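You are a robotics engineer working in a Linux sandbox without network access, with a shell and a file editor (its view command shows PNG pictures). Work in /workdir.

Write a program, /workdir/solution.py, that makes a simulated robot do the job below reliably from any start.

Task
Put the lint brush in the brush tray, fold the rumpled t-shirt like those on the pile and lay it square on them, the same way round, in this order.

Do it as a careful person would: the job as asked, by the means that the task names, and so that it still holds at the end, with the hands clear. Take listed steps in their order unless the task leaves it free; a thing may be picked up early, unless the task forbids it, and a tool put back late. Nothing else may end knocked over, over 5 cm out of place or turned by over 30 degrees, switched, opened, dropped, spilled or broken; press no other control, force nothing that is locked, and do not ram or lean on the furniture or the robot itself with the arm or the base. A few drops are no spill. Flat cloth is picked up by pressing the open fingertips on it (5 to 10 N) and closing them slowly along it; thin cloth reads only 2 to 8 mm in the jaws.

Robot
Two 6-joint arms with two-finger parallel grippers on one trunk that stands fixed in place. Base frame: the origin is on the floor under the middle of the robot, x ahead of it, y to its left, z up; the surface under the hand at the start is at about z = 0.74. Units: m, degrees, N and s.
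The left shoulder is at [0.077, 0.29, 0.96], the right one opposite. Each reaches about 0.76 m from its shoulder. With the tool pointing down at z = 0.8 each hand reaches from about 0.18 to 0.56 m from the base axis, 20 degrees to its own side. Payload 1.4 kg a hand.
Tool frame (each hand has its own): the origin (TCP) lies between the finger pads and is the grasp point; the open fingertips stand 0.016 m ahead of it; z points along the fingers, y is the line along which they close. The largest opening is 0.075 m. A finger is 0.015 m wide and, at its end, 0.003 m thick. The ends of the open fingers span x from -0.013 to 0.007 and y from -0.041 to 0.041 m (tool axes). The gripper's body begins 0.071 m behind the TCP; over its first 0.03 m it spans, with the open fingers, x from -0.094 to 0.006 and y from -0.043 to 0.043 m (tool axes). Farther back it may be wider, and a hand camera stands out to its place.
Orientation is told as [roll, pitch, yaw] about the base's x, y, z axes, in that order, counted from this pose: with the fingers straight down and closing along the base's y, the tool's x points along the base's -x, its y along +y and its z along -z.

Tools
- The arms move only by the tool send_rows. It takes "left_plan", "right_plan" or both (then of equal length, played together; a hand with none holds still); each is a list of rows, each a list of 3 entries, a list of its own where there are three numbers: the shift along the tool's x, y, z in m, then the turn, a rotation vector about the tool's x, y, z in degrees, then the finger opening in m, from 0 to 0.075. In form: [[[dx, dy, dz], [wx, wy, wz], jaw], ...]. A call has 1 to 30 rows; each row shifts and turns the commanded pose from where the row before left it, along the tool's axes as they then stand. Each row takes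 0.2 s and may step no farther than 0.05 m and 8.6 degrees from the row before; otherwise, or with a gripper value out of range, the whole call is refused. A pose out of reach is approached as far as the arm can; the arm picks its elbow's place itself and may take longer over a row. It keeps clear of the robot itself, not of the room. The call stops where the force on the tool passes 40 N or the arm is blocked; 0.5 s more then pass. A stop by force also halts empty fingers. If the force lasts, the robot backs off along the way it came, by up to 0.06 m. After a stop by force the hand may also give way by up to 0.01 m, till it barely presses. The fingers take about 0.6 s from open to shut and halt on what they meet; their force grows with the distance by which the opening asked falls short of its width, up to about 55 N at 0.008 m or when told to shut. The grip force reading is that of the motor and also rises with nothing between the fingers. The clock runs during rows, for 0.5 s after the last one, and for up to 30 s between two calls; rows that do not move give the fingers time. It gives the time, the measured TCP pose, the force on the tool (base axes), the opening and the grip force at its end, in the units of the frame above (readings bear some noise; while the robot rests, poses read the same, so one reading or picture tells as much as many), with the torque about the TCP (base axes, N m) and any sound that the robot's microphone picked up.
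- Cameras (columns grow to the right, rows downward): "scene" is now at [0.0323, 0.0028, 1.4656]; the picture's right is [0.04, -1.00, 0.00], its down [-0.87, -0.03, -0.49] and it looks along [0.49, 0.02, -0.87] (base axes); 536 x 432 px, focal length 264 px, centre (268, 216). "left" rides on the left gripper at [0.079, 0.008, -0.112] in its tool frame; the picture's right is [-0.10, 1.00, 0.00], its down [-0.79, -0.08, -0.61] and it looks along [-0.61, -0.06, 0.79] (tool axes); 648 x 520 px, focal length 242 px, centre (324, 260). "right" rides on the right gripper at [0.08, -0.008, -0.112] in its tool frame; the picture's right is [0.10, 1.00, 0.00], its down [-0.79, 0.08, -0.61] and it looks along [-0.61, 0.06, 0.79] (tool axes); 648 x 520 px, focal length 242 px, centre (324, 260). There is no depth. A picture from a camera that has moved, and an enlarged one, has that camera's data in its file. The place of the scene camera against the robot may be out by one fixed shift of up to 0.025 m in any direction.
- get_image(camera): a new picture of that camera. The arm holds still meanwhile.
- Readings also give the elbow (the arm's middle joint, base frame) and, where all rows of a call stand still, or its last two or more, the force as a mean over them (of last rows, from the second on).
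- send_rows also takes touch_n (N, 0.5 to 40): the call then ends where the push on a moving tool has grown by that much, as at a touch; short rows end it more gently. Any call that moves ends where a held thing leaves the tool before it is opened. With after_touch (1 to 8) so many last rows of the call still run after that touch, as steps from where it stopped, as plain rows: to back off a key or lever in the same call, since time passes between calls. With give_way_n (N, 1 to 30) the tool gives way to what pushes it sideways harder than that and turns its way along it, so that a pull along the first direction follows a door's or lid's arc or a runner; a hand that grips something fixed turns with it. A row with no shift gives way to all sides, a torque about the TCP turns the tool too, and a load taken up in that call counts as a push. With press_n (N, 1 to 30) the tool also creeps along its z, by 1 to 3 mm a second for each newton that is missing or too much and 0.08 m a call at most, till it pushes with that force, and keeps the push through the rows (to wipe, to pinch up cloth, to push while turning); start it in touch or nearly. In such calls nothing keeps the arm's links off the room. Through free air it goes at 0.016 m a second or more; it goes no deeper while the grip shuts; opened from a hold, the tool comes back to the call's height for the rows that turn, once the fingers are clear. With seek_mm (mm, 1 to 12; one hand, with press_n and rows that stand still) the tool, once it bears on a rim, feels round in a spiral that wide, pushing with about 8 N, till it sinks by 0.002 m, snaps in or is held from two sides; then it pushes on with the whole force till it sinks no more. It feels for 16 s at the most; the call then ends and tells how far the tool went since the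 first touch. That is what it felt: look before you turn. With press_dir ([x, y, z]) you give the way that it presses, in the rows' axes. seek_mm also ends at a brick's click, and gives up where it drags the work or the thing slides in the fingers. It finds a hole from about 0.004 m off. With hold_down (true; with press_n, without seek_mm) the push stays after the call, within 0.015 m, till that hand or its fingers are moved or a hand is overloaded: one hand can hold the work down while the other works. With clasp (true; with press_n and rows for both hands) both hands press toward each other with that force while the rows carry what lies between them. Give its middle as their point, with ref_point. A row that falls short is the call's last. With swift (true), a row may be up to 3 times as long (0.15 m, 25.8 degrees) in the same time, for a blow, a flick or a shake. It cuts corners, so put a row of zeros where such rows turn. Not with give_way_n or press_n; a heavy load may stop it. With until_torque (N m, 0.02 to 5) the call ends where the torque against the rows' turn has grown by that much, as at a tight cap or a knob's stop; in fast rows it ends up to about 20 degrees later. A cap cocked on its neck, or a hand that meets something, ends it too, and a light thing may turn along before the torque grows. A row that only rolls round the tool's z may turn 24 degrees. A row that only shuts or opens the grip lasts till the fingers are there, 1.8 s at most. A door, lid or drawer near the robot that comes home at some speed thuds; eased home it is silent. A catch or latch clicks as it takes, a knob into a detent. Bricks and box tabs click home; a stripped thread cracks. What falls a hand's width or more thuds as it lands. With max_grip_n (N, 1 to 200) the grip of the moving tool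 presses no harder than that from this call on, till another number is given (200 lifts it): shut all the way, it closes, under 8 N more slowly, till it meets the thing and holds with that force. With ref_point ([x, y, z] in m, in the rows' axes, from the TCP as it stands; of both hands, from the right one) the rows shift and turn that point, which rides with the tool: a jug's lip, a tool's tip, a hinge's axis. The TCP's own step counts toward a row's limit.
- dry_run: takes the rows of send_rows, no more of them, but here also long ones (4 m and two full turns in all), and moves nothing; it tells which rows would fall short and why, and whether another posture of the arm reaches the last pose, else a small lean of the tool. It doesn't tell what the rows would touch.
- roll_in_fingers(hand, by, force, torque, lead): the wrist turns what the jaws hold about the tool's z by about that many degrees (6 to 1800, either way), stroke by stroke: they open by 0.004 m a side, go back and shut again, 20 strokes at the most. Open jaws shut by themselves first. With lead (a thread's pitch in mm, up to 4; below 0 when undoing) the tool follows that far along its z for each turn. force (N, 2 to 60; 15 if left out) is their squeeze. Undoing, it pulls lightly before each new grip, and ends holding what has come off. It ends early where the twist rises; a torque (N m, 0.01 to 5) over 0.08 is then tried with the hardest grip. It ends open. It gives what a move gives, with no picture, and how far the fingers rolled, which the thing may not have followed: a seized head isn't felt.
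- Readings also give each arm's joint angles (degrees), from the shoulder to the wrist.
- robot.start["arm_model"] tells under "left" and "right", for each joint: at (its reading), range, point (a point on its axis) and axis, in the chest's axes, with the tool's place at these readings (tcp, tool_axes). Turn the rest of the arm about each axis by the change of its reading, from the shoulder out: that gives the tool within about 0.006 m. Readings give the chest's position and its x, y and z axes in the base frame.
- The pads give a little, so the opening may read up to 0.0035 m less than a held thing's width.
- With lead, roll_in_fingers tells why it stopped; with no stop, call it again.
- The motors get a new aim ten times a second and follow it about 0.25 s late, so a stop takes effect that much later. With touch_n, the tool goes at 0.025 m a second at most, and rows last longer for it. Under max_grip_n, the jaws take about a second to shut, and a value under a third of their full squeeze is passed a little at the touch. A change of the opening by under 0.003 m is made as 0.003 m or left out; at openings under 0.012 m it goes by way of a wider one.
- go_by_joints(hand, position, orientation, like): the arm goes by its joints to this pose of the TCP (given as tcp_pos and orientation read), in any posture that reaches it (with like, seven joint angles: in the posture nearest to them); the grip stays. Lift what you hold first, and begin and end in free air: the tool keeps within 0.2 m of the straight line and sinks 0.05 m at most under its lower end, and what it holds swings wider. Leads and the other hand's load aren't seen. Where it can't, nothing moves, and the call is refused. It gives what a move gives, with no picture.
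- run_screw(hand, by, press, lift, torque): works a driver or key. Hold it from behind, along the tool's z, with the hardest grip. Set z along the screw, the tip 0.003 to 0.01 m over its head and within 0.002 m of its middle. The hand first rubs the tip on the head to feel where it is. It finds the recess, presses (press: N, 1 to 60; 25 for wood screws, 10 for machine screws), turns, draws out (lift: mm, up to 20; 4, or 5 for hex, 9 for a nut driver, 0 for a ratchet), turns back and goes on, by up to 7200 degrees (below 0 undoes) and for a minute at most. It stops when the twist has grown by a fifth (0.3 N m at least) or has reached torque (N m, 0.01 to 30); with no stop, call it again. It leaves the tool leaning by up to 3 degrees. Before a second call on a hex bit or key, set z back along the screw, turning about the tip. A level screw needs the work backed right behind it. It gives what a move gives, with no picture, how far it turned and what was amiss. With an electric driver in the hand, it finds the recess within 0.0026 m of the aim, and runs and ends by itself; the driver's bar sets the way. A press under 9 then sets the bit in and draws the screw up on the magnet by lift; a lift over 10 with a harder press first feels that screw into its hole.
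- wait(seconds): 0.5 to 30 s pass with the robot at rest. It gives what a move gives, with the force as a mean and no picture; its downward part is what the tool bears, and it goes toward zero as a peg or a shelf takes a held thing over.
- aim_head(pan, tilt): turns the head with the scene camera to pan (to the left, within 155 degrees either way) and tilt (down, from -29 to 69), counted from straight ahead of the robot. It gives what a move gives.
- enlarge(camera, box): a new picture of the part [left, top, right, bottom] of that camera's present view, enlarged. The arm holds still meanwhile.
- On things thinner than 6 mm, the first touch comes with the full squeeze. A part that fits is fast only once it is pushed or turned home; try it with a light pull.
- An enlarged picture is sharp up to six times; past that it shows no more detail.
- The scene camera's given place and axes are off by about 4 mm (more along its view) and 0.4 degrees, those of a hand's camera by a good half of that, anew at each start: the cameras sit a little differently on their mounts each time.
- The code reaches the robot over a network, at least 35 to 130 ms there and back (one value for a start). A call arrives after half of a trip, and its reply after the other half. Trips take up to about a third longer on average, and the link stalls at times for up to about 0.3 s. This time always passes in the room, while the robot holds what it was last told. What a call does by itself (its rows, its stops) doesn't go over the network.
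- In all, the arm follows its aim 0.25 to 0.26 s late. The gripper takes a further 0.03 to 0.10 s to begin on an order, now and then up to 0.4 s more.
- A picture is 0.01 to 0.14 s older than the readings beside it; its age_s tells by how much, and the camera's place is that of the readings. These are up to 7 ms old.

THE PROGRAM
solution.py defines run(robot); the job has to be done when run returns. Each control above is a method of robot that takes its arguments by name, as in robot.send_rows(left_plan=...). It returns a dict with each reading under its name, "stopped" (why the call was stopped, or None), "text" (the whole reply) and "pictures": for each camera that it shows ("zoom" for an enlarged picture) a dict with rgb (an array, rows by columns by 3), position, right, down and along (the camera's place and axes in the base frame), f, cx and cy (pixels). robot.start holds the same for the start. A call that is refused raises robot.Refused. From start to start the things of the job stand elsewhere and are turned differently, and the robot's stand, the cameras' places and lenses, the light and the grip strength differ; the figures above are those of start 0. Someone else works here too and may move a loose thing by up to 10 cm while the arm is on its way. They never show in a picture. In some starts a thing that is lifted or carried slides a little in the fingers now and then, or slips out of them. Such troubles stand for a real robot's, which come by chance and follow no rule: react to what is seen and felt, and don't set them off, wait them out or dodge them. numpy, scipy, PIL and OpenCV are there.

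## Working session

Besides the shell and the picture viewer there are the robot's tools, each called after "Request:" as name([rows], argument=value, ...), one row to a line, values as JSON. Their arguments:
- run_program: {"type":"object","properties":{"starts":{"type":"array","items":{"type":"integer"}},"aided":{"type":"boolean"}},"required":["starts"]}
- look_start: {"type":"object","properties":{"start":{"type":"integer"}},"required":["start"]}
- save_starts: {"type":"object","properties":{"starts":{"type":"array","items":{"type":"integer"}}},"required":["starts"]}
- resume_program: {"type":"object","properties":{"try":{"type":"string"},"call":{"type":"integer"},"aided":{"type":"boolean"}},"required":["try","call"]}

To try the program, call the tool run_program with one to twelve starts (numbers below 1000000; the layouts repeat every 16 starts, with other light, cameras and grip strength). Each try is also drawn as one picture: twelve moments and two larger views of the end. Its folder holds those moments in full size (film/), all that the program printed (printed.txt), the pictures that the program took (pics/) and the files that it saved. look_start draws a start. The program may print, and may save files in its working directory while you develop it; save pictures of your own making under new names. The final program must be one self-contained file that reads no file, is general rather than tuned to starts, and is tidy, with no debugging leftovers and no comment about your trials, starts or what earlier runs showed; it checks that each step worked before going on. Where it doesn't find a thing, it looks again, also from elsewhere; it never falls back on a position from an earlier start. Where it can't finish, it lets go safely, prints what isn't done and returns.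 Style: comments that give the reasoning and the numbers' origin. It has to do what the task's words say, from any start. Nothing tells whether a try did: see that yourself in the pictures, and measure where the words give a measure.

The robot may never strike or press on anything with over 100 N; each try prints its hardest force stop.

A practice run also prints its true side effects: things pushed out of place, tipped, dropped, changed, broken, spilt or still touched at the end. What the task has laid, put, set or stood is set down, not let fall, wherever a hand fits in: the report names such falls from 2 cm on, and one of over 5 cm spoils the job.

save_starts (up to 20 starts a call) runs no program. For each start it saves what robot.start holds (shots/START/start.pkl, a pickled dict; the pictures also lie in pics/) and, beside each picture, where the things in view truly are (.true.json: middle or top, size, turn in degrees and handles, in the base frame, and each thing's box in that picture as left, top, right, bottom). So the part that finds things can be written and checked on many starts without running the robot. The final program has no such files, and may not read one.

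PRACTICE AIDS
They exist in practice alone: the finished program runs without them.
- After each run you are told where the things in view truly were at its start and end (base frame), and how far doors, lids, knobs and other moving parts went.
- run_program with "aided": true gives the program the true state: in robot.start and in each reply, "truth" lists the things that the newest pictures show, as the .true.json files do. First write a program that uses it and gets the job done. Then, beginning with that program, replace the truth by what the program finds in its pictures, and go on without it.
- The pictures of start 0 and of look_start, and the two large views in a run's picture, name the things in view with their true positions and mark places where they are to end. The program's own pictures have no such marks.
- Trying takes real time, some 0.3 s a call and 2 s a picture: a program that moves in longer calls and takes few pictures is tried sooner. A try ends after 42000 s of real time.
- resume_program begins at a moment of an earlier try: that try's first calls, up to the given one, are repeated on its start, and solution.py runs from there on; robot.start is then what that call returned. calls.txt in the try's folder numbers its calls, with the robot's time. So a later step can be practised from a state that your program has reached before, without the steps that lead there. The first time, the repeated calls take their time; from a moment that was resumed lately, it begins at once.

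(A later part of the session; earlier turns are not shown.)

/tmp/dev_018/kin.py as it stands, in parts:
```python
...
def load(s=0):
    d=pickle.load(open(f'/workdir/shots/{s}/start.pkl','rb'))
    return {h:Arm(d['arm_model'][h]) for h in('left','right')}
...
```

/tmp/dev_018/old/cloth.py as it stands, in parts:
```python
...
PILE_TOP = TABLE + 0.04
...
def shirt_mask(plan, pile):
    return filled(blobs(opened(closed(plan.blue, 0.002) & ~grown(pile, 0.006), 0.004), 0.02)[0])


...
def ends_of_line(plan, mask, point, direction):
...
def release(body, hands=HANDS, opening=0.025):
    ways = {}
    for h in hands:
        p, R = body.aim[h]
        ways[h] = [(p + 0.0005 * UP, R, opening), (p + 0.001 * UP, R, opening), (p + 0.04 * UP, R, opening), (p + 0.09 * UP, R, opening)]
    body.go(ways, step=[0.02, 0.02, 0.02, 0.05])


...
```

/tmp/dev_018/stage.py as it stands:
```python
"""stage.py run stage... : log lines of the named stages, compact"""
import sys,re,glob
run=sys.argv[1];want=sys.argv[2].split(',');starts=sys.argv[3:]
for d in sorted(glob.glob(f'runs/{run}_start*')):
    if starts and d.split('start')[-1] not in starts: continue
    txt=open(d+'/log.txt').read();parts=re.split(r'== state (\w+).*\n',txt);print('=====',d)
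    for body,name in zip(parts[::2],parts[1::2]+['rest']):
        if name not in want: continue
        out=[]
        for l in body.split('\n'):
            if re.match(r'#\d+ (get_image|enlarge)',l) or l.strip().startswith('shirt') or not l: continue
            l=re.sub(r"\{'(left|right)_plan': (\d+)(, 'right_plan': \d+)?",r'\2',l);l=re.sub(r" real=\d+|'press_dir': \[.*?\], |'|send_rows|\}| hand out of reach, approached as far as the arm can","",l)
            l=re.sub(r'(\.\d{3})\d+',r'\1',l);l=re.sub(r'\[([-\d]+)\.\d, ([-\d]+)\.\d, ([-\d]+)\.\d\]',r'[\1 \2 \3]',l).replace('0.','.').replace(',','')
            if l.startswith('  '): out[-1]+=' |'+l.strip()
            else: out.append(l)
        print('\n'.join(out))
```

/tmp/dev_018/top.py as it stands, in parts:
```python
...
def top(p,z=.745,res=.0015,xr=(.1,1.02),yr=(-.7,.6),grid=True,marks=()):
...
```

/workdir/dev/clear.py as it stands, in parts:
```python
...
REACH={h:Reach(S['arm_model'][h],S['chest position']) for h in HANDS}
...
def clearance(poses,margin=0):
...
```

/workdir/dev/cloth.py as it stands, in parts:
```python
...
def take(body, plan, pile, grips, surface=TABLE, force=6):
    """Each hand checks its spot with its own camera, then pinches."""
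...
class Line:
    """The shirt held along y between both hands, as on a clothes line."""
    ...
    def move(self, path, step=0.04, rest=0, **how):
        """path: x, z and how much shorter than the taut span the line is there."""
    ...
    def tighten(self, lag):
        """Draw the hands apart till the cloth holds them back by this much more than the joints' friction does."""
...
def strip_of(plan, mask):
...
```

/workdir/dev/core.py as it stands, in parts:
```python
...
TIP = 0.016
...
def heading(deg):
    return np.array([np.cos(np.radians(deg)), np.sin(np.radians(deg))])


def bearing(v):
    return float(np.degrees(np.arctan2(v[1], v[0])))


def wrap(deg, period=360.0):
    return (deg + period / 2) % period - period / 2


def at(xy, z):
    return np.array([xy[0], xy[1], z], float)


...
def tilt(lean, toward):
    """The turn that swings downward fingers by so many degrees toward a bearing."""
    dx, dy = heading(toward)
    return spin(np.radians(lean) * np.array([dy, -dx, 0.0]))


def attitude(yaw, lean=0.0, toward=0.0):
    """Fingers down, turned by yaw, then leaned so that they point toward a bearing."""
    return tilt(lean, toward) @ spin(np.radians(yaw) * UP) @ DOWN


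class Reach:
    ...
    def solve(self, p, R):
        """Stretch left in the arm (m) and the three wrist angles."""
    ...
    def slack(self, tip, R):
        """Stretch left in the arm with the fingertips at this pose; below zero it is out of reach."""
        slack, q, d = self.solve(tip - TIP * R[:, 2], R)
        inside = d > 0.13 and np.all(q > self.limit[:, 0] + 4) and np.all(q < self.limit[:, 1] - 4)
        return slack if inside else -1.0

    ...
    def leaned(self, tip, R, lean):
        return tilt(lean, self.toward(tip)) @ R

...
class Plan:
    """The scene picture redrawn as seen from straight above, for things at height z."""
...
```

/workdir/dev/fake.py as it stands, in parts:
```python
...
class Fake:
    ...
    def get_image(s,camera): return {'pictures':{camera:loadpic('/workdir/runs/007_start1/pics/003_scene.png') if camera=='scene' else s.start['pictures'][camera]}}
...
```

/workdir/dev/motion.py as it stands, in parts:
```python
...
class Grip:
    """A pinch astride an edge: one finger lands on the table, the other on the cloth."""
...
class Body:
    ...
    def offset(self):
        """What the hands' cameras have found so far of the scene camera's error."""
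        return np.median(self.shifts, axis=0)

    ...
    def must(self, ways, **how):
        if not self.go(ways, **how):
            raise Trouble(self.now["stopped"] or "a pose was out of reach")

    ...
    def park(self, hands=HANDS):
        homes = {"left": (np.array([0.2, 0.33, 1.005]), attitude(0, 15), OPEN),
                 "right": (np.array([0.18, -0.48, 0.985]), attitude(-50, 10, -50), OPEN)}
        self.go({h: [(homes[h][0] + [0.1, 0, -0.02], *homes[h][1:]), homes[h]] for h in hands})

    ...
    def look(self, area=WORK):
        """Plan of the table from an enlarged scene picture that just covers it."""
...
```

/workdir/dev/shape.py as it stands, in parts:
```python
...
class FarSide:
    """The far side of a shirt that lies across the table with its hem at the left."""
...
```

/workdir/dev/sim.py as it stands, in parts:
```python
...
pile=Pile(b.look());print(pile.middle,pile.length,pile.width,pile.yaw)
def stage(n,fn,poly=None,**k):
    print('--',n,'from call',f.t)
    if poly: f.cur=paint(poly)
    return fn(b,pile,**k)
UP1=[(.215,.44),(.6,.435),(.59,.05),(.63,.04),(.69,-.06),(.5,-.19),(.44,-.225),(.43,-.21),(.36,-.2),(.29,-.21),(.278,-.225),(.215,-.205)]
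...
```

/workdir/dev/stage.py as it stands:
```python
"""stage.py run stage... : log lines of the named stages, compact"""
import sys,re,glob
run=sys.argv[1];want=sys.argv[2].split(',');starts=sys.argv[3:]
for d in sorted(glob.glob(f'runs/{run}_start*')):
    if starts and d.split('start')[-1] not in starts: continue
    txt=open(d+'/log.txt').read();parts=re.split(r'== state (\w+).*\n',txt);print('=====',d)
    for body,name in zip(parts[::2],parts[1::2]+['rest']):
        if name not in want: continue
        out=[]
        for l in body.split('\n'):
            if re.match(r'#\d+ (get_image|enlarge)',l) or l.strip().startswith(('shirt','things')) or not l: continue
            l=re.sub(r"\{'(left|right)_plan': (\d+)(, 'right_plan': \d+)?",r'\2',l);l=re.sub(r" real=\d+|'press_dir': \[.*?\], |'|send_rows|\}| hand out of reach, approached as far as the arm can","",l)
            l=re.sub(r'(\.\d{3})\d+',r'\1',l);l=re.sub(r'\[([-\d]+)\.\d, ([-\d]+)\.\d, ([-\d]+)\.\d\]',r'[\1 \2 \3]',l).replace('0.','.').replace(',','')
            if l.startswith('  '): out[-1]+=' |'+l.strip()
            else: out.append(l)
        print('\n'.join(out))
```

View /workdir/view/a.png

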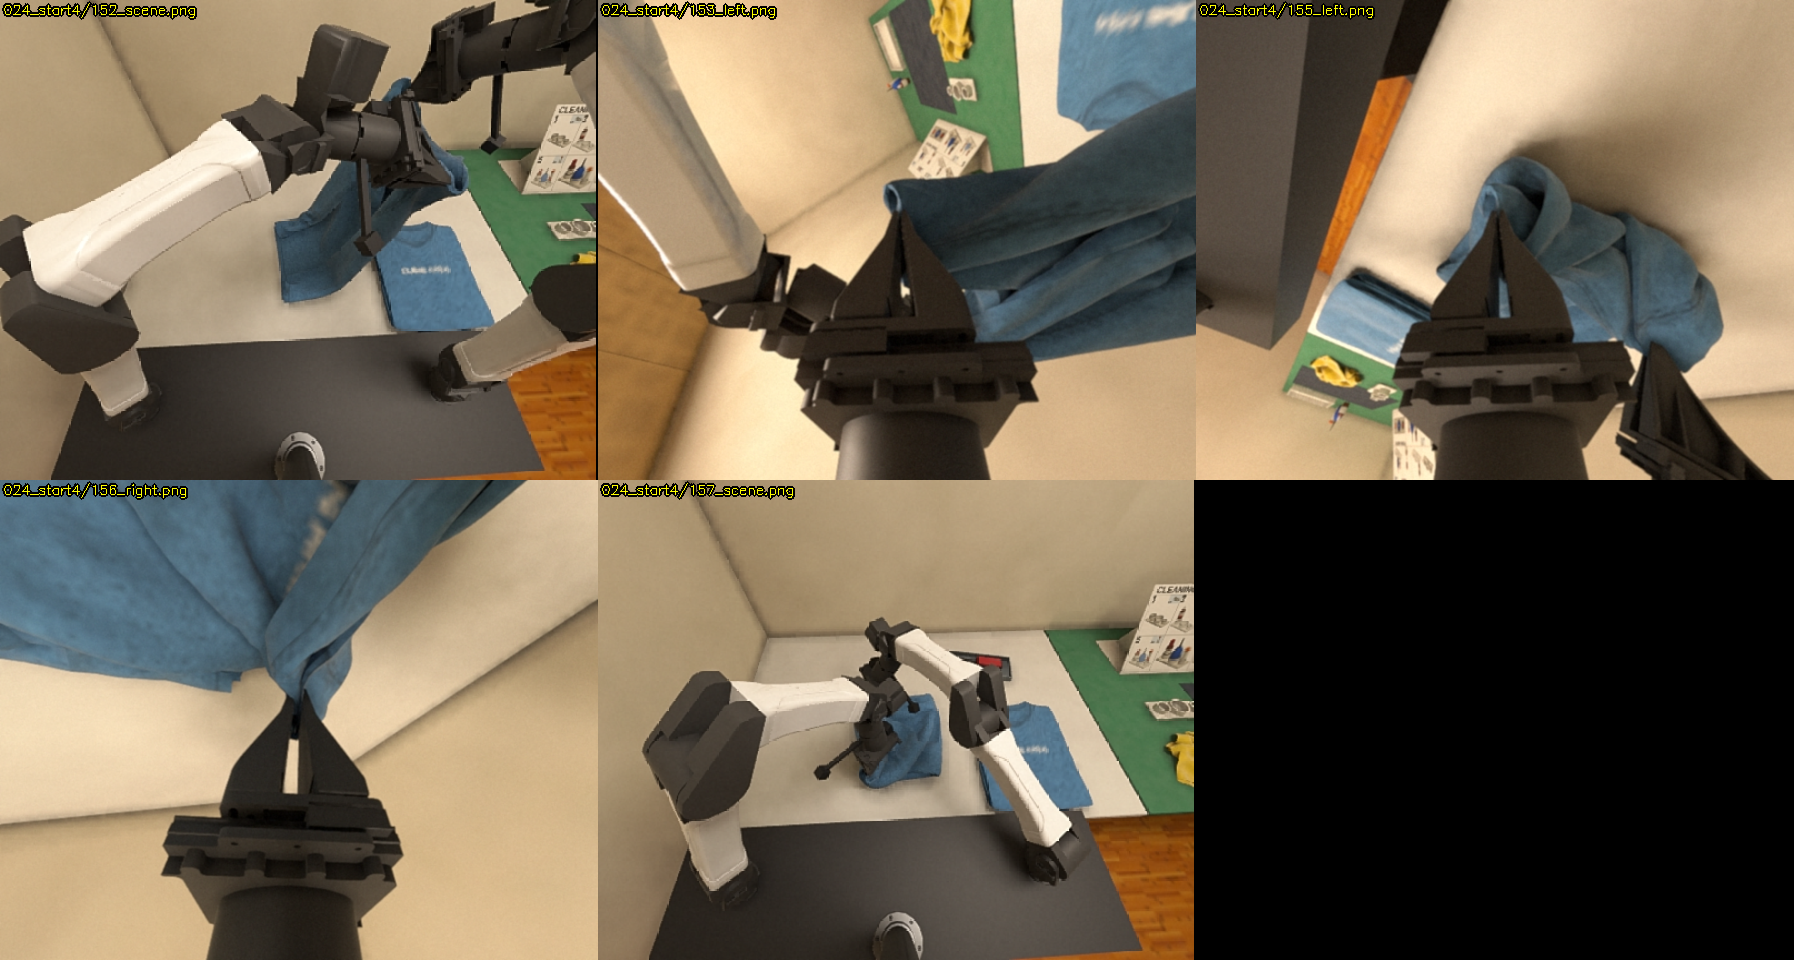

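```bash
cd /workdir; cat dev/clear.py dev/fake.py dev/kin.py; python3 dev/stage.py 031 pleat,done 0; python3 -c "
import pickle;d=pickle.load(open('shots/0/start.pkl','rb'));print(d['arm_model'])"
```

```text
"""capsule model of the arms: clearance between them, to the wall, platform and table"""
import pickle,numpy as np
from core import *
S=pickle.load(open('/workdir/shots/1/start.pkl','rb'))
REACH={h:Reach(S['arm_model'][h],S['chest position']) for h in HANDS}
def parts(h,tcp,R):
    r=REACH[h];wrist=tcp-R@r.tool;out=at(unit(wrist[:2]-r.base),0);z=R[:,2];u=unit([z@out,z[2]])
    v=np.array([np.linalg.norm(wrist[:2]-r.base),wrist[2]])-r.neck*u-r.shoulder;d=np.linalg.norm(v)
    a=np.arccos(np.clip((d*d+r.upper**2-r.fore**2)/(2*d*r.upper),-1,1));e=r.shoulder+r.upper*heading(bearing(v)+np.degrees(a))
    P=lambda q:at(r.base,q[1])+out*q[0]
    T=lambda *q:tcp+R@np.array(q)
    segs={'base':(at(r.base,.89),P(r.shoulder),.05),'upper':(P(r.shoulder),P(e),.045),'fore':(P(e),P(r.shoulder+v),.045),'neck':(P(r.shoulder+v),wrist,.04),
          'hand':(wrist,T(-.044,0,-.105),.036),'rail':(T(-.044,-.025,-.09),T(-.044,.025,-.09),.03),'rail2':(T(-.075,0,-.086),T(-.01,0,-.086),.02),'cam':(T(-.02,0,-.125),T(.08,0,-.115),.018),'finger':(T(-.04,0,-.07),T(0,0,.006),.01)}
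    s=np.linspace(0,1,9)[:,None]
    return {k:(a+(b-a)*s,rad) for k,(a,b,rad) in segs.items()}
def clearance(poses,margin=0):
    P={h:parts(h,*poses[h]) for h in HANDS};out=[]
    for k,(a,ra) in P['left'].items():
        for m,(b,rb) in P['right'].items(): out.append((np.linalg.norm(a[:,None]-b,axis=2).min()-ra-rb-margin-(.02 if margin and 'upper' in (k,m) else 0),f'L{k}-R{m}'))
    for h in HANDS:
        out.append((room(poses[h][0]+TIP*poses[h][1][:,2],poses[h][1])+.008,h+' platform'))
        for k,(a,r) in P[h].items():
            out.append((.495-a[:,1].max()-r+.015,f'{h} {k}-wall'))
            if k!='finger':
                top=np.where((a[:,1]<-.24)&(a[:,0]<.56),.78,.74);out.append(((a[:,2]-top).min()-r+.015,f'{h} {k}-table'))
            if k not in('base','upper'): out.append((np.linalg.norm(a[:,:2]-[0,0],axis=1).min()-r-.04,f'{h} {k}-post'))
    return min(out)
"""dry run of the solution against saved pictures: checks code paths and reach"""
import sys,pickle,glob,numpy as np,os
from top import loadpic
from core import *
from clear import clearance
class Fake:
    Refused=RuntimeError
    def __init__(s,zooms):
        s.start=pickle.load(open('/workdir/shots/1/start.pkl','rb'));s.now=dict(s.start);s.now.pop('pictures');s.zooms=list(zooms);s.t=0
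        s.reach={h:Reach(s.start['arm_model'][h],s.start['chest position']) for h in HANDS}
    def send_rows(s,**kw):
        r=dict(s.now);pose={h:(np.array(r[h+'_tcp_pos']),Rotation.from_euler('xyz',r[h+'_orientation'],degrees=True).as_matrix()@DOWN) for h in HANDS}
        n=max(len(v) for k,v in kw.items() if k.endswith('_plan'));worst=(1,'');bad=None
        for i in range(n):
            for h in HANDS:
                if h+'_plan' not in kw: continue
                d,w,j=kw[h+'_plan'][i];p,R=pose[h];k=3 if kw.get('swift') else 1
                assert np.linalg.norm(d)<=.05*k and np.linalg.norm(w)<=8.6*k,(d,w)
                p=p+R@d;R=R@spin(np.radians(w));pose[h]=p,R
                sl,q,dd=s.reach[h].solve(p,R)
                if sl<.001 or dd<.1 or (np.abs(q-[0,90,0])>[87,87,117]).any(): bad=(h,i,np.round(p,3),round(sl,3),np.round(q),round(dd,2))
                r[h+'_tcp_pos']=list(np.round(p,5));r[h+'_orientation']=list(Rotation.from_matrix(R@DOWN).as_euler('xyz',degrees=True));r[h+'_width']=max(j,.004)
            c=clearance(pose,.035)
            if c[0]<worst[0]: worst=(round(c[0],3),c[1],i,[np.round(pose[h][0],2).tolist() for h in HANDS])
        if bad: print('UNREACH call',s.t,*bad)
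        if worst[0]<.015: print('CLOSE call',s.t,*worst)
        s.t+=1;r['clock']=round(r['clock']+.2*n+.6,1);s.now=r;return r
    def aim_head(s,**k): return s.now
    def get_image(s,camera): return {'pictures':{camera:loadpic('/workdir/runs/007_start1/pics/003_scene.png') if camera=='scene' else s.start['pictures'][camera]}}
    def enlarge(s,**k): return {'pictures':{'zoom':loadpic(s.zooms.pop(0) if len(s.zooms)>1 else s.zooms[0])}}
if __name__=='__main__':
    os.makedirs('/tmp/f_start0',exist_ok=True);zs=[os.path.abspath(z) for z in sys.argv[1:]];os.chdir('/tmp/f_start0')
    import runpy
    runpy.run_path('/workdir/solution.py')['run'](Fake(zs))
import numpy as np,pickle
from scipy.spatial.transform import Rotation as Rot
R0=np.diag([-1.,1,-1])
def rpy(o): return Rot.from_euler('xyz',o,degrees=True).as_matrix()@R0
class Arm:
    def __init__(s,m,chest=(0,0,.96)):
        s.idx=[i for i in range(7) if np.linalg.norm(m['axis'][i])>.5]
        s.at=np.radians(m['at'])[s.idx]; s.rng=np.radians(m['range'])[s.idx]
        s.pt=np.array(m['point'])[s.idx]+chest; ax=np.array(m['axis'])[s.idx]; s.ax=ax/np.linalg.norm(ax,axis=1)[:,None]
        s.tcp=np.array(m['tcp'])+chest; s.R=np.array(m['tool_axes']).T
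    def fk(s,q):
        R=np.eye(3);t=np.zeros(3);P=[];A=[]
        for i in range(6):
            P.append(R@s.pt[i]+t);A.append(R@s.ax[i])
            r=Rot.from_rotvec(s.ax[i]*(q[i]-s.at[i])).as_matrix()
            t=R@(s.pt[i]-r@s.pt[i])+t;R=R@r
        return R@s.tcp+t,R@s.R,np.array(P),np.array(A)
    def ik(s,p,R,q=None,it=60,wr=.3):
        q=s.at.copy() if q is None else q.copy()
        for k in range(it):
            pp,RR,P,A=s.fk(q)
            e=np.r_[p-pp,wr*Rot.from_matrix(R@RR.T).as_rotvec()]
            if np.linalg.norm(e)<2e-4:break
            J=np.r_[np.cross(A,pp-P).T,wr*A.T]
            dq=np.linalg.solve(J.T@J+2e-4*np.eye(6),J.T@e)
            dq*=min(1,.4/np.abs(dq).max())
            q=np.clip(q+dq,s.rng[:,0],s.rng[:,1])
        return q,np.linalg.norm(e[:3]),np.degrees(np.linalg.norm(e[3:])/wr)
def load(s=0):
    d=pickle.load(open(f'/workdir/shots/{s}/start.pkl','rb'))
    return {h:Arm(d['arm_model'][h]) for h in('left','right')}
if __name__=='__main__':
    A=load()
    a=A['left']
    print(np.round(np.linalg.norm(np.diff(np.r_[a.pt,[a.tcp]],axis=0),axis=1),4))
    for z in(.755,.80,.9,1.0,1.1,1.2,1.3,1.4):
      print('z',z)
      for tilt in (0,15,30,45,60,75,90):
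        ok=[]
        q=None
        for r in np.arange(.1,.85,.01):
            R=Rot.from_euler('y',-tilt,degrees=True).as_matrix()@R0
            q2,e,er=a.ik(np.array([.06+r,.3,z]),R,q)
            if e<.002 and er<1: ok.append(r);q=q2
        print('  tilt',tilt,(round(min(ok),2),round(max(ok),2)) if ok else None,end=';')
      print()
===== runs/031_start0
strip 92.3 87.6 .251 [ .357 -.226] [.357 .434]
#131  25 t=23.5 |l [.482 .238 .827] [-3 -0 -89] F [-3 1 1] w .051 g .1 |r [.233 .151 .820] [-4 -24 93] F [-3 -8 -0] w .051 g .1
sight left [.476 .24 ] [-.002 -.003] .008
sight right [.242 .17 ] [.006 .003] .006
#134  2 t=231.6 |l [.478 .235 .781] [-3 -0 -89] F [-2 1 2] w .051 g .0 |r [.242 .157 .778] [-5 -24 92] F [-2 -7 2] w .051 g .1
#135  1 t=232.3 |r [.245 .156 .778] [-5 -24 92] F [-1 -1 1] w .051 g .1
#136  2 t=233.3 |l [.480 .235 .758] [-3 -0 -89] F [-4 1 2] w .051 g .1 |r [.247 .161 .761] [-5 -25 92] F [-2 -4 4] w .051 g .1
#137  10 press_n: 6 max_grip_n: 35 t=238.4 |l [.476 .240 .755] [-4 0 -89] F [-3 -0 10] w .004 g 33.5 |r [.258 .175 .761] [-8 -28 93] F [-2 -5 9] w .003 g 35.0
#138  2 t=239.4 |l [.466 .241 .790] [-6 1 -89] F [1 -0 -3] w .004 g 32.8 |r [.250 .156 .786] [-5 -23 92] F [-0 0 -2] w .003 g 33.4
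#139  13 t=242.7 |l [.473 -.052 .796] [8 -11 -91] F [-6 5 0] w .003 g 33.2 |r [.251 -.131 .812] [-7 -25 93] F [-0 1 3] w .003 g 34.1
#140  7 t=244.8 |l [.471 -.046 .877] [12 -14 -92] F [6 -5 0] w .024 g .1 |r [.23 -.156 .892] [-4 -24 92] F [-2 0 -3] w .024 g .0
#141  20 t=249.4 |l [.199 .335 1.028] [0 -15 -0] F [2 -2 4] w .074 g .1 |r [.181 -.480 1.025] [-1 -10 -49] F [3 -3 2] w .074 g .1
packet 93.3 .272 .365 [ .231 -.167] [ .468 -.228]
#165  16 t=297.7 |l [.248 -.161 .812] [6 -8 -82] F [-5 14 -0] w .055 g .0
sight left [ .245 -.166] [-.011 -.015] .018
#167  2 t=298.7 |l [.228 -.175 .780] [6 -8 -82] F [-0 6 2] w .055 g .1
#168  2 t=299.7 |l [.229 -.180 .764] [6 -8 -82] F [0 1 2] w .055 g .1
#169  10 press_n: 6 max_grip_n: 35 t=304.8 |l [.241 -.179 .762] [10 -8 -82] F [-2 8 10] w .005 g 32.1
#170  2 t=305.7 |l [.230 -.171 .785] [7 -5 -82] F [0 5 -2] w .005 g 3.9
#171  5 t=307.3 |l [.229 -.169 .788] [-7 -39 -77] F [1 -7 -2] w .005 g 3.9
#172  16 t=311.1 |r [.466 -.211 .825] [4 -0 8] F [-7 -2 1] w .074 g .1
sight right [ .467 -.202] [-.014 -.009] .018
#174  2 t=312.1 |r [.458 -.211 .785] [5 -1 8] F [1 0 4] w .074 g .1
#175  1 t=312.8 |r [.456 -.211 .778] [5 -2 8] F [5 1 1] w .074 g .0
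#176  1 t=313.6 |r [.451 -.212 .776] [5 -1 8] F [5 2 1] w .074 g .0
#177  2 t=314.6 |r [.452 -.210 .769] [6 -2 8] F [0 2 5] w .074 g .0
#178  10 press_n: 6 max_grip_n: 35 t=319.9 |r [.449 -.204 .759] [8 -1 8] F [-2 0 10] w .005 g 34.0
#179  2 t=32.9 |r [.437 -.212 .796] [6 1 8] F [-0 0 -3] w .005 g 32.4
carry {left: array([ .233 -.181]) right: array([ .452 -.211]) {left: array([ .453 -.279]) right: array([ .501 -.499]) .299
#180  12 t=324.1 |l [.237 -.088 1.137] [-40 -8 -7] F [2 -3 3] w .005 g 3.1 |r [.440 -.126 1.118] [15 -32 -3] F [2 1 0] w .005 g 31.4
#182  20 t=328.7 |l [.168 -.270 1.119] [-58 -3 -0] F [1 -2 -1] w .005 g 3.2 |r [.210 -.480 1.140] [15 -24 -87] F [1 -0 2] w .004 g 3.4
#185  23 t=334.0 |l [.451 -.266 .835] [-64 -10 5] F [-4 4 1] w .005 g 3.2 |r [.498 -.493 .845] [-0 -0 -83] F [5 -3 2] w .004 g 3.0
#188  10 t=337.1 |l [.429 -.197 .901] [-65 -10 5] F [6 -7 -3] w .030 g .1 |r [.537 -.491 .922] [17 -10 -85] F [-0 -0 -0] w .029 g .0
#189  10 t=339.7 |l [.303 .001 1.009] [-0 -9 -44] F [1 0 -0] w .030 g .1
#190  11 t=342.6 |l [.198 .334 1.038] [0 -15 -0] F [2 -3 3] w .075 g .1 |r [.184 -.479 1.014] [-1 -11 -49] F [4 -1 3] w .074 g .1
{'left': {'at': [31.18, 15.77, 0.0, 89.96, 73.75, 89.48, 31.07], 'range': [[-148.0, 173.0], [-88.0, 118.0], [0.0, 0.0], [2.0, 175.0], [-88.0, 88.0], [2.0, 178.0], [-118.0, 118.0]], 'point': [[0.06, 0.3, -0.0409], [0.0771, 0.2896, 0.0], [0.0771, 0.2896, 0.0], [0.1385, 0.2525, 0.2541], [0.3542, 0.122, 0.2454], [0.3885, 0.1012, 0.1717], [0.3549, 0.1212, 0.1361]], 'axis': [[0.0, 0.0, -1.0], [0.5177, 0.8556, 0.0], [0.0, 0.0, 0.0], [0.5177, 0.8556, 0.0], [0.5177, 0.8556, 0.0], [0.8555, -0.5177, 0.009], [-0.003, 0.0123, 0.9999]], 'slides': [False, False, False, False, False, False, False], 'tcp': [0.3112, 0.1197, 0.005], 'tool_axes': [[-1.0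, 0.002, -0.003], [0.002, 0.9999, -0.0123], [0.003, -0.0123, -0.9999]]}, 'right': {'at': [24.75, 5.3, 0.0, 92.66, 81.87, 89.49, 24.76], 'range': [[-148.0, 173.0], [-88.0, 118.0], [0.0, 0.0], [2.0, 175.0], [-88.0, 88.0], [2.0, 178.0], [-118.0, 118.0]], 'point': [[0.06, -0.3, -0.0409], [0.0782, -0.2916, 0.0], [0.0782, -0.2916, 0.0], [0.1003, -0.2814, 0.2629], [0.3282, -0.1763, 0.2883], [0.3643, -0.1597, 0.2144], [0.3284, -0.1759, 0.179]], 'axis': [[0.0, 0.0, 1.0], [-0.4186, 0.9082, 0.0], [0.0, 0.0, 0.0], [-0.4186, 0.9082, 0.0], [-0.4186, 0.9082, 0.0], [-0.9082, -0.4186, -0.0029], [-0.0012, 0.0094, -1.0]], 'slides': [False, False, False, False, False, False, False], 'tcp': [0.2842, -0.1747, 0.0481], 'tool_axes': [[-1.0, 0.0001, 0.0012], [0.0001, 1.0, 0.0094], [-0.0012, 0.0094, -1.0]]}}
```

```bash
cd /workdir/dev; cat > /tmp/e1.py <<'E'
import sys;sys.path.insert(0,'/workdir/dev')
from clear import *
r=REACH['left'];print(r.upper,r.fore,r.neck,r.tool,r.shoulder)
for z in (.76,.8,.85,.9,1.0,1.1,1.15,1.2,1.25,1.3):
    best=None
    for rad in np.arange(.5,.85,.005):
        tip=at(r.base+rad*heading(-50),z)
        for yaw in (-50,):
            for lean in range(0,121,3):
                R=r.leaned(tip,attitude(yaw),lean)
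                if r.slack(tip,R)>.008: best=(round(rad,3),lean,tip.round(3))
    print(z,best, 'x at y=-.27:',round(.06+np.sqrt(best[0]**2-.57**2),3))
E
python3 /tmp/e1.py
```

```text
0.26400299240728303 0.25219480565626246 0.07404791908970555 [ 4.40287798e-02 -5.29666303e-06  1.66318597e-01] [0.02003921 0.96      ]
0.76 (np.float64(0.76), 90, array([ 0.549, -0.282,  0.76 ])) x at y=-.27: 0.563
0.8 (np.float64(0.77), 90, array([ 0.555, -0.29 ,  0.8  ])) x at y=-.27: 0.578
0.85 (np.float64(0.78), 93, array([ 0.561, -0.297,  0.85 ])) x at y=-.27: 0.592
0.9 (np.float64(0.785), 99, array([ 0.565, -0.301,  0.9  ])) x at y=-.27: 0.6
1.0 (np.float64(0.785), 108, array([ 0.565, -0.301,  1.   ])) x at y=-.27: 0.6
1.1 (np.float64(0.775), 111, array([ 0.558, -0.294,  1.1  ])) x at y=-.27: 0.585
1.15 (np.float64(0.76), 120, array([ 0.549, -0.282,  1.15 ])) x at y=-.27: 0.563
1.2 (np.float64(0.745), 120, array([ 0.539, -0.271,  1.2  ])) x at y=-.27: 0.54
1.25 (np.float64(0.73), 120, array([ 0.529, -0.259,  1.25 ])) x at y=-.27: 0.516
1.3 (np.float64(0.705), 120, array([ 0.513, -0.24 ,  1.3  ])) x at y=-.27: 0.475
```

```bash
cd /workdir; cp dev/cloth.py dev/old/cloth_P.py; cat > dev/planD.py <<'E'
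from cloth import *


def hang(body, pile, right_yaw=15, line_yaws=(-20, 50)):
    plan = body.look()
    mask = shirt_mask(plan, pile.mask)
    side = FarSide(plan, mask)
    if side.sharp > 0.009 and 0.13 < side.inward < 0.225:
        shoulder = side.top[np.argmin(np.abs(np.linalg.norm(side.top - side.collar, axis=1) - 0.084))]
    else:
        shoulder = side.shoulder(0.09)
    hem = ends_of_line(plan, mask, side.corner - 0.088 * side.across, side.axis)[1]
    turned = bearing(side.across)
    body.robot.log('turn', 'area', round(mask.sum() * Plan.CELL ** 2, 4), side.collar, *np.round([side.sharp, side.inward, side.length, turned], 3), hem, shoulder)
    take(body, plan, pile, {"left": Grip(hem, -side.axis, turned, dip=3), "right": Grip(shoulder, side.axis, turned + right_yaw, 0.009, 0.046)})
    line = Line(body, min(np.linalg.norm(hem - shoulder) - 0.045, 0.6), dict(zip(HANDS, line_yaws)))
    line.move([(0.53, 0.93, 0.01)])
    return line


def lay_strip(body, line, lag=0.018, near=0.255, width=0.286, out=0.6, top=1.32, low=0.0, bulge=0.03):
    line.move([(0.52, top - 0.05, 0.03), (0.52, top, 0)], rest=1)
    line.tighten(lag)
    body.robot.get_image(camera="scene")
    turn = TABLE + width + low
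    line.move([(0.5, top + 0.01, 0), (out, top - 0.02, 0), (out - 0.06, 1.22, 0.003), (near + 0.06, turn + 0.045, 0.005), (near, turn, 0.008)], step=[0.02, 0.04, 0.04, 0.035, 0.02], rest=1)
    body.robot.get_image(camera="scene")
    line.yaws = {"left": -20, "right": 20}
    far = near + width - 0.008
    line.move([(near + 0.05, turn - 0.045, 0.008), (near + width / 2 + bulge / 2, TABLE + width / 2 + bulge / 2, lag), (far - 0.04, TABLE + 0.075, lag + 0.005), (far, 0.78, lag + 0.015), (far, 0.756, lag + 0.02)],
              step=[0.02, 0.025, 0.025, 0.02, 0.02])
    body.release({"left": 0.008 * Y, "right": -0.008 * Y})
    body.park()


def fold_onto_pile(body, pile, length=0.365):
    plan = body.look()
    mask = shirt_mask(plan, pile.mask)
    edge, near, far, axis, across = strip_of(plan, mask)
    middle = (near[0] + far[0]) / 2
    middle = middle + axis * ((edge @ axis).min() + length - middle @ axis)
    sides = ends_of_line(plan, mask, middle, across)
    body.robot.log('strip', round(bearing(near[1]), 1), round(bearing(far[1]), 1), round((far[0] - near[0]) @ across, 3), round(np.ptp(edge @ axis), 3), sides)
    grips = {"left": Grip(sides[1], -across, bearing(across) - 80, 0.01, 0.048, dip=5), "right": Grip(sides[0], across, -46, 0.008, 0.05, dip=5)}
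    spots = take(body, plan, pile, grips)
    carry_folded(body, pile, spots, length)


def carry_folded(body, pile, spots, length):
    span = np.linalg.norm(spots["right"] - spots["left"]) + 0.004
    mid = (spots["left"] + spots["right"]) / 2
    ahead = heading(wrap(pile.yaw, 180))
    first, last = bearing(spots["left"] - spots["right"]), bearing(ahead) + 90
    end = pile.middle + body.offset() - (length / 2 - 0.008) * ahead
    touch = end + (length - 0.008) * ahead
    body.robot.log('carry', spots, end, touch, span)

    def go(stops, step, **how):
        ways = {h: [] for h in HANDS}
        for xy, z, turn, left, right in stops:
            ways["left"].append((at(xy + span / 2 * heading(turn), z), left, None))
            ways["right"].append((at(xy - span / 2 * heading(turn), z), right, None))
        body.must(ways, step=step, **how)

    high = PILE_TOP + length + 0.035
    go([(mid - [0, 0.03], 0.84, first, attitude(-80), attitude(-46)), (mid - [0.01, 0.14], 1.0, first + 5, attitude(-75), attitude(-40)),
        (np.array([0.39, -0.17]), high, 20, attitude(-60), attitude(-25, 20, 20))], 0.03)
    body.robot.get_image(camera="scene")
    go([(np.array([0.45, -0.32]), high, 60, attitude(-35), attitude(0, 30)), (touch - 0.03 * ahead, high, last, attitude(-20), attitude(20, 40))], 0.03, rest=2)
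    body.robot.get_image(camera="scene")
    body.robot.get_image(camera="right")
    go([(touch, PILE_TOP + length + 0.01, last, attitude(-20), attitude(20, 40)), (touch, PILE_TOP + length - 0.02, last, attitude(-20), attitude(20, 40))], 0.015)
    body.robot.get_image(camera="scene")
    L = lambda back: tilt(back, 180) @ tilt(40, -90) @ attitude(-15)
    Rr = lambda back: tilt(back, 180) @ tilt(15, 90) @ attitude(25)
    go([(touch - 0.17 * ahead, PILE_TOP + length - 0.17, last, L(0), Rr(0)), (end + 0.06 * ahead, PILE_TOP + 0.1, last, L(25), Rr(20)),
        (end, PILE_TOP + 0.045, last, L(30), Rr(25)), (end, PILE_TOP + 0.018, last, L(30), Rr(25))], [0.025, 0.025, 0.02, 0.015])
    body.robot.get_image(camera="scene")
    body.release({"left": 0.012 * Y, "right": -0.012 * Y})
    body.go({"left": (np.array([0.3, 0.0, 0.98]), attitude(-45), None), "right": (np.array([0.27, -0.52, 0.96]), attitude(-10), None)})
    body.park()
E
cat > /tmp/simD.py <<'E'
import sys;sys.path.insert(0,'/workdir/dev')
from sim import *
from planD import *
STR=[(.235,.435),(.52,.435),(.52,-.205),(.455,-.235),(.445,-.22),(.38,-.21),(.31,-.22),(.3,-.235),(.235,-.205)]
line=stage('hang',hang,UP1);print('-- lay',f.t);lay_strip(b,line)
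stage('pile',fold_onto_pile,STR)
E
python3 /tmp/simD.py; grep -A3 "strip\|carry" /tmp/f_start0/log.txt | head; tail -32 /tmp/f_start0/log.txt | sed -e 's/np.float64//g' | cut -c1-150
```

```text
[ 0.36881494 -0.389617  ] 0.3566902160644531 0.2831850891113281 0.8615261912345886
-- hang from call 1
-- lay 7
-- pile from call 19
CLOSE call 19 -0.011 Lupper-Rfore 21 [[0.52, 0.13, 0.8], [0.25, 0.13, 0.8]]
CLOSE call 20 -0.002 Lupper-Rfore 0 [[0.52, 0.14, 0.78], [0.25, 0.13, 0.78]]
CLOSE call 21 0.0 Lupper-Rfore 0 [[0.52, 0.14, 0.77], [0.25, 0.13, 0.77]]
CLOSE call 22 0.004 Lupper-Rfore 9 [[0.52, 0.14, 0.75], [0.25, 0.13, 0.75]]
CLOSE call 23 -0.011 Lupper-Rcam 1 [[0.52, 0.14, 0.82], [0.25, 0.13, 0.82]]
CLOSE call 24 -0.021 Lfore-Rfore 1 [[0.52, 0.1, 0.85], [0.25, 0.1, 0.85]]
UNREACH call 26 left 7 [ 0.522 -0.244  1.157] -0.002 [-63.  88. -32.] 0.52
strip 90.2 90.1 0.288 0.671 (array([0.24582493, 0.12840906]), array([0.53082394, 0.12916196]))
#29 send_rows {'left_plan': 22, 'right_plan': 22} t=46.6 real=1
      l [np.float64(0.52165), np.float64(0.13179), np.float64(0.80272)] [np.float64(-4.9867092153211825), np.float64(-9.095637441503463), np.float64(-79.02095584008347)] F [0.2, 0.5, 0.5] w 0.048 g 0.1
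      r [np.float64(0.25366), np.float64(0.12732), np.float64(0.80295)] [np.float64(3.607173933105878), np.float64(2.526635903085447), np.float64(-45.731630250120006)] F [-0.4, 0.5, -0.6] w 0.05 g 0.1
--
carry {'left': array([0.52082397, 0.12913554]), 'right': array([0.25382491, 0.12843019])} [ 0.19433467 -0.39224077] [ 0.55129431 -0.38687295] 0.27100000000000035
#36 send_rows {'left_plan': 18, 'right_plan': 18} t=56.2 real=1
      l [np.float64(0.50568), np.float64(-0.113), np.float64(1.1795)] [np.float64(61.79350204575941), np.float64(-70.6721771299219), np.float64(-105.97957517105026)] F [0.2, 0.5, 0.5] w 0.004 g 0.1
      r [np.float64(0.25238), np.float64(-0.22027), np.float64(1.18851)] [np.float64(34.96274345263511), np.float64(-28.60956429422834), np.float64(-34.370648325723415)] F [-0.4, 0.5, -0.6] w 0.004 g 0.1
      l [(0.52309), (0.13615), (0.7538)] [(-4.986709215321176), (-9.095637441503463), (-79.02095584008347)] F [0.2, 0.5, 0.5] w 0.004 g 0.1
      r [(0.25324), (0.12534), (0.75352)] [(3.607173933105878), (2.526635903085447), (-45.731630250120006)] F [-0.4, 0.5, -0.6] w 0.004 g 0.1
#35 send_rows {'left_plan': 2, 'right_plan': 2} t=52.0 real=1
      l [(0.52309), (0.13615), (0.8238)] [(-4.986709215321176), (-9.095637441503463), (-79.02095584008347)] F [0.2, 0.5, 0.5] w 0.004 g 0.1
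      r [(0.25324), (0.12534), (0.82352)] [(3.607173933105878), (2.526635903085447), (-45.731630250120006)] F [-0.4, 0.5, -0.6] w 0.004 g 0.1
carry {'left': array([0.52082397, 0.12913554]), 'right': array([0.25382491, 0.12843019])} [ 0.19433467 -0.39224077] [ 0.55129431 -0.38687295] 0.271000
#36 send_rows {'left_plan': 18, 'right_plan': 18} t=56.2 real=1
      l [(0.50568), (-0.113), (1.1795)] [(61.79350204575941), (-70.6721771299219), (-105.97957517105026)] F [0.2, 0.5, 0.5] w 0.004 g 0.1
      r [(0.25238), (-0.22027), (1.18851)] [(34.96274345263511), (-28.60956429422834), (-34.370648325723415)] F [-0.4, 0.5, -0.6] w 0.004 g 0.1
#37 get_image {'camera': 'scene'} t=None real=1
#38 send_rows {'left_plan': 23, 'right_plan': 23} t=61.4 real=1
      l [(0.50985), (-0.24069), (1.17049)] [(-131.47593865333417), (-52.11181777277483), (74.65851893210574)] F [0.2, 0.5, 0.5] w 0.004 g 0.1
      r [(0.50901), (-0.52074), (1.18371)] [(-49.31334208700895), (-49.93749462558337), (48.840596743532124)] F [-0.4, 0.5, -0.6] w 0.004 g 0.1
#39 get_image {'camera': 'scene'} t=None real=1
#40 get_image {'camera': 'right'} t=None real=1
#41 send_rows {'left_plan': 20, 'right_plan': 20} t=66.0 real=1
      l [(0.5391), (-0.24009), (1.11705)] [(-124.31481377485754), (-56.759432881839096), (71.29232924547331)] F [0.2, 0.5, 0.5] w 0.004 g 0.1
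      r [(0.53967), (-0.52071), (1.13008)] [(-40.35700953182365), (-48.47524586435747), (42.1746172661597)] F [-0.4, 0.5, -0.6] w 0.004 g 0.1
#42 get_image {'camera': 'scene'} t=None real=1
#43 send_rows {'left_plan': 24, 'right_plan': 24} t=71.4 real=1
      l [(0.19837), (-0.24656), (0.80561)] [(-45.15924000202441), (19.809018434759572), (-12.165529564141726)] F [0.2, 0.5, 0.5] w 0.004 g 0.1
      r [(0.20296), (-0.53177), (0.809)] [(24.07826557851542), (16.4924368314692), (25.19711721893992)] F [-0.4, 0.5, -0.6] w 0.004 g 0.1
#44 get_image {'camera': 'scene'} t=None real=1
#45 send_rows {'left_plan': 8, 'right_plan': 8} t=73.6 real=1
      l [(0.21727), (-0.20284), (0.88969)] [(-45.15924000202441), (19.809018434759572), (-12.165529564141726)] F [0.2, 0.5, 0.5] w 0.025 g 0.1
      r [(0.22114), (-0.55452), (0.8988)] [(17.88362564361163), (15.727944362054233), (23.47660889115734)] F [-0.4, 0.5, -0.6] w 0.025 g 0.1
#46 send_rows {'left_plan': 8, 'right_plan': 8} t=75.8 real=1
      l [(0.29838), (0.00187), (0.9928)] [(-1.0053359329350182), (-8.944133440159709), (-44.92136948717697)] F [0.2, 0.5, 0.5] w 0.025 g 0.1
      r [(0.27005), (-0.5199), (0.97299)] [(-5.168401357378215e-14), (-1.0177774980683254e-13), (-9.999999999999982)] F [-0.4, 0.5, -0.6] w 0.025 g 0.
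#47 send_rows {'left_plan': 11, 'right_plan': 11} t=78.6 real=1
      l [(0.1958), (0.32991), (1.01745)] [(-7.295325181994145e-14), (-14.999999999999893), (5.824509987244762e-14)] F [0.2, 0.5, 0.5] w 0.075 g 0.1
      r [(0.17826), (-0.47777), (0.99775)] [(2.5444437451708134e-14), (-10.000000000000115), (-49.99999999999998)] F [-0.4, 0.5, -0.6] w 0.075 g 0.1
```

```bash
cd /workdir/dev; cat > /tmp/e2.py <<'E'
import sys;sys.path.insert(0,'/workdir/dev')
from clear import *
def c(l,L,r,R):
    return clearance({'left':(l-TIP*L[:,2],L),'right':(r-TIP*R[:,2],R)},.035)
for xn in (.25,.28):
  for yaw in (-46,-30,90,110):
    for lean in (0,15,26,34):
        out=[]
        for z in (.745,.79,.85):
            l=np.array([xn+.27,.125,z]);r=np.array([xn,.125,z])
            R=attitude(yaw,lean,yaw+180 if yaw<0 else yaw)
            v=c(l,attitude(-80,10,-80),r,R);sl,q,d=REACH['right'].solve(r-TIP*R[:,2],R)
            out.append((round(v[0],3),v[1]))
        print(xn,yaw,lean,out,q.round())
E
python3 /tmp/e2.py | sed 's/np.float64//g'
```

```text
0.25 -46 0 [((-0.004), 'Lupper-Rfore'), ((-0.018), 'Lupper-Rfore'), ((-0.03), 'Lupper-Rcam')] [ 66.  90. 107.]
0.25 -46 15 [((0.026), 'Lfore-Rfore'), ((0.017), 'Lfore-Rfore'), ((-0.016), 'Lupper-Rcam')] [ 57. 105. 101.]
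0.25 -46 26 [((0.042), 'Lfore-Rfore'), ((0.033), 'Lupper-Rcam'), ((-0.001), 'Lupper-Rcam')] [ 52. 116.  98.]
0.25 -46 34 [((0.043), 'right rail2-table'), ((0.047), 'Lupper-Rcam'), ((0.014), 'Lupper-Rcam')] [ 49. 124.  96.]
0.25 -30 0 [((-0.012), 'Lupper-Rfore'), ((-0.026), 'Lupper-Rfore'), ((-0.037), 'Lupper-Rfore')] [69. 90. 91.]
0.25 -30 15 [((0.0), 'Lfore-Rfore'), ((-0.01), 'Lfore-Rfore'), ((-0.021), 'Lfore-Rfore')] [ 67. 105.  85.]
0.25 -30 26 [((0.007), 'Lfore-Rfore'), ((-0.002), 'Lfore-Rfore'), ((-0.015), 'Lfore-Rfore')] [ 68. 116.  80.]
0.25 -30 34 [((0.013), 'Lfore-Rfore'), ((0.005), 'Lfore-Rfore'), ((-0.006), 'Lfore-Rfore')] [ 70. 123.  77.]
0.25 90 0 [((-0.065), 'Lupper-Rfore'), ((-0.082), 'Lupper-Rfore'), ((-0.093), 'Lupper-Rfore')] [ 82.  90. -22.]
0.25 90 15 [((-0.013), 'Lupper-Rfore'), ((-0.024), 'Lupper-Rfore'), ((-0.032), 'Lupper-Rfore')] [ 52.  96. -24.]
0.25 90 26 [((0.033), 'Lupper-Rfore'), ((0.023), 'Lupper-Rfore'), ((0.007), 'Lupper-Rneck')] [ 34. 101. -24.]
0.25 90 34 [((0.043), 'right platform'), ((0.048), 'right platform'), ((0.019), 'Lupper-Rrail2')] [ 21. 105. -24.]
0.25 110 0 [((-0.064), 'Lupper-Rfore'), ((-0.079), 'Lupper-Rfore'), ((-0.084), 'Lupper-Rfore')] [ 78.  90. -41.]
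0.25 110 15 [((-0.017), 'Lupper-Rfore'), ((-0.028), 'Lupper-Rfore'), ((-0.036), 'Lupper-Rfore')] [ 56. 100. -43.]
0.25 110 26 [((0.022), 'Lupper-Rfore'), ((0.012), 'Lupper-Rfore'), ((0.001), 'Lupper-Rneck')] [ 41. 109. -45.]
0.25 110 34 [((0.038), 'right platform'), ((0.04), 'Lupper-Rfore'), ((0.019), 'Lupper-Rrail2')] [ 31. 115. -45.]
0.28 -46 0 [((-0.026), 'Lupper-Rfore'), ((-0.033), 'Lupper-Rfore'), ((-0.057), 'Lupper-Rcam')] [ 69.  90. 104.]
0.28 -46 15 [((0.011), 'Lfore-Rfore'), ((-0.002), 'Lupper-Rcam'), ((-0.045), 'Lupper-Rcam')] [ 61. 105.  98.]
0.28 -46 26 [((0.028), 'Lfore-Rfore'), ((0.009), 'Lupper-Rcam'), ((-0.034), 'Lupper-Rcam')] [ 57. 116.  95.]
0.28 -46 34 [((0.041), 'Lfore-Rfore'), ((0.019), 'Lupper-Rcam'), ((-0.023), 'Lupper-Rcam')] [ 55. 124.  92.]
0.28 -30 0 [((-0.035), 'Lupper-Rfore'), ((-0.042), 'Lupper-Rfore'), ((-0.04), 'Lupper-Rcam')] [72. 90. 87.]
0.28 -30 15 [((-0.017), 'Lfore-Rfore'), ((-0.025), 'Lfore-Rfore'), ((-0.035), 'Lupper-Rcam')] [ 73. 105.  82.]
0.28 -30 26 [((-0.009), 'Lfore-Rfore'), ((-0.018), 'Lfore-Rfore'), ((-0.03), 'Lupper-Rcam')] [ 75. 115.  77.]
0.28 -30 34 [((-0.001), 'Lfore-Rfore'), ((-0.009), 'Lfore-Rfore'), ((-0.025), 'Lupper-Rcam')] [ 78. 123.  74.]
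0.28 90 0 [((-0.088), 'Lupper-Rfore'), ((-0.097), 'Lupper-Rfore'), ((-0.094), 'Lupper-Rneck')] [ 93.  90. -25.]
0.28 90 15 [((-0.031), 'Lupper-Rfore'), ((-0.038), 'Lupper-Rfore'), ((-0.05), 'Lupper-Rneck')] [ 55.  97. -27.]
0.28 90 26 [((0.015), 'Lupper-Rfore'), ((0.005), 'Lupper-Rneck'), ((-0.035), 'Lupper-Rrail2')] [ 36. 103. -27.]
0.28 90 34 [((0.048), 'Lupper-Rfore'), ((0.031), 'Lupper-Rrail2'), ((-0.022), 'Lupper-Rrail2')] [ 23. 107. -27.]
0.28 110 0 [((-0.083), 'Lupper-Rfore'), ((-0.092), 'Lupper-Rfore'), ((-0.087), 'Lupper-Rneck')] [ 84.  90. -44.]
0.28 110 15 [((-0.035), 'Lupper-Rfore'), ((-0.043), 'Lupper-Rfore'), ((-0.051), 'Lupper-Rneck')] [ 59. 101. -47.]
0.28 110 26 [((0.001), 'Lupper-Rfore'), ((-0.005), 'Lupper-Rfore'), ((-0.033), 'Lupper-Rrail2')] [ 45. 110. -48.]
0.28 110 34 [((0.029), 'Lupper-Rfore'), ((0.022), 'Lupper-Rfore'), ((-0.021), 'Lupper-Rrail2')] [ 35. 117. -48.]
```

```bash
cd /workdir; python3 - <<'E'
s=open('dev/planD.py').read()
s=s.replace('Grip(sides[0], across, -46, 0.008, 0.05, dip=5)','Grip(sides[0], across, -57, 0.008, 0.048, dip=5, lean=28)')
s=s.replace('(mid - [0, 0.03], 0.84, first, attitude(-80), attitude(-46)), (mid - [0.01, 0.14], 1.0, first + 5, attitude(-75), attitude(-40))','(mid - [0, 0.06], 0.83, first, attitude(-80), attitude(-57, 30, 115)), (mid - [0.01, 0.19], 0.99, first + 5, attitude(-75), attitude(-45, 30, 80))')
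s=s.replace('(np.array([0.39, -0.17]), high, 20, attitude(-60), attitude(-25, 20, 20))','(np.array([0.38, -0.24]), high, 25, attitude(-60), attitude(-25, 30, 30))')
s=s.replace('(np.array([0.45, -0.32]), high, 60,','(np.array([0.44, -0.34]), high, 60,')
open('dev/planD.py','w').write(s)
E
python3 /tmp/simD.py; tail -32 /tmp/f_start0/log.txt | sed -e 's/np.float64//g' | python3 -c "
import sys,re
for l in sys.stdin: print(re.sub(r'(\.\d\d\d)\d+',r'\1',l).replace('(','').replace(')','')[:75].rstrip())"
```

```text
[ 0.36881494 -0.389617  ] 0.3566902160644531 0.2831850891113281 0.8615261912345886
-- hang from call 1
-- lay 7
-- pile from call 19
UNREACH call 26 left 7 [ 0.522 -0.244  1.157] -0.002 [-63.  88. -32.] 0.52
      l [0.523, 0.136, 0.753] [-4.986, -9.095, -79.020] F [0.2, 0.5, 0.5] w
      r [0.261, 0.112, 0.752] [4.641, 25.210, -54.919] F [-0.4, 0.5, -0.6]
#35 send_rows {'left_plan': 2, 'right_plan': 2} t=52.0 real=1
      l [0.523, 0.136, 0.823] [-4.986, -9.095, -79.020] F [0.2, 0.5, 0.5] w
      r [0.261, 0.112, 0.822] [4.641, 25.210, -54.919] F [-0.4, 0.5, -0.6]
carry {'left': array[0.520, 0.129], 'right': array[0.253, 0.128]} [ 0.194 -
#36 send_rows {'left_plan': 24, 'right_plan': 24} t=57.4 real=1
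      l [0.491, -0.171, 1.177] [76.406, -77.133, -124.218] F [0.2, 0.5, 0.5
      r [0.244, -0.301, 1.185] [44.583, -41.691, -38.460] F [-0.4, 0.5, -0.
#37 get_image {'camera': 'scene'} t=None real=1
#38 send_rows {'left_plan': 23, 'right_plan': 23} t=62.6 real=1
      l [0.509, -0.240, 1.170] [-131.475, -52.111, 74.658] F [0.2, 0.5, 0.5
      r [0.509, -0.520, 1.183] [-49.313, -49.937, 48.840] F [-0.4, 0.5, -0.
#39 get_image {'camera': 'scene'} t=None real=1
#40 get_image {'camera': 'right'} t=None real=1
#41 send_rows {'left_plan': 20, 'right_plan': 20} t=67.2 real=1
      l [0.539, -0.240, 1.117] [-124.314, -56.759, 71.292] F [0.2, 0.5, 0.5
      r [0.539, -0.520, 1.130] [-40.357, -48.475, 42.174] F [-0.4, 0.5, -0.
#42 get_image {'camera': 'scene'} t=None real=1
#43 send_rows {'left_plan': 24, 'right_plan': 24} t=72.6 real=1
      l [0.198, -0.246, 0.805] [-45.159, 19.809, -12.165] F [0.2, 0.5, 0.5]
      r [0.202, -0.531, 0.809] [24.078, 16.492, 25.197] F [-0.4, 0.5, -0.6]
#44 get_image {'camera': 'scene'} t=None real=1
#45 send_rows {'left_plan': 8, 'right_plan': 8} t=74.8 real=1
      l [0.217, -0.202, 0.889] [-45.159, 19.809, -12.165] F [0.2, 0.5, 0.5]
      r [0.221, -0.554, 0.898] [17.883, 15.727, 23.476] F [-0.4, 0.5, -0.6]
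#46 send_rows {'left_plan': 8, 'right_plan': 8} t=77.0 real=1
      l [0.298, 0.001, 0.992] [-1.005, -8.944, -44.921] F [0.2, 0.5, 0.5] w
      r [0.270, -0.519, 0.972] [1.184e-13, 3.816e-14, -10.000] F [-0.4, 0.5
#47 send_rows {'left_plan': 11, 'right_plan': 11} t=79.8 real=1
      l [0.195, 0.329, 1.017] [-1.302e-14, -14.999, -5.354e-15] F [0.2, 0.5
      r [0.178, -0.477, 0.997] [7.633e-14, -9.999, -50.000] F [-0.4, 0.5, -
```

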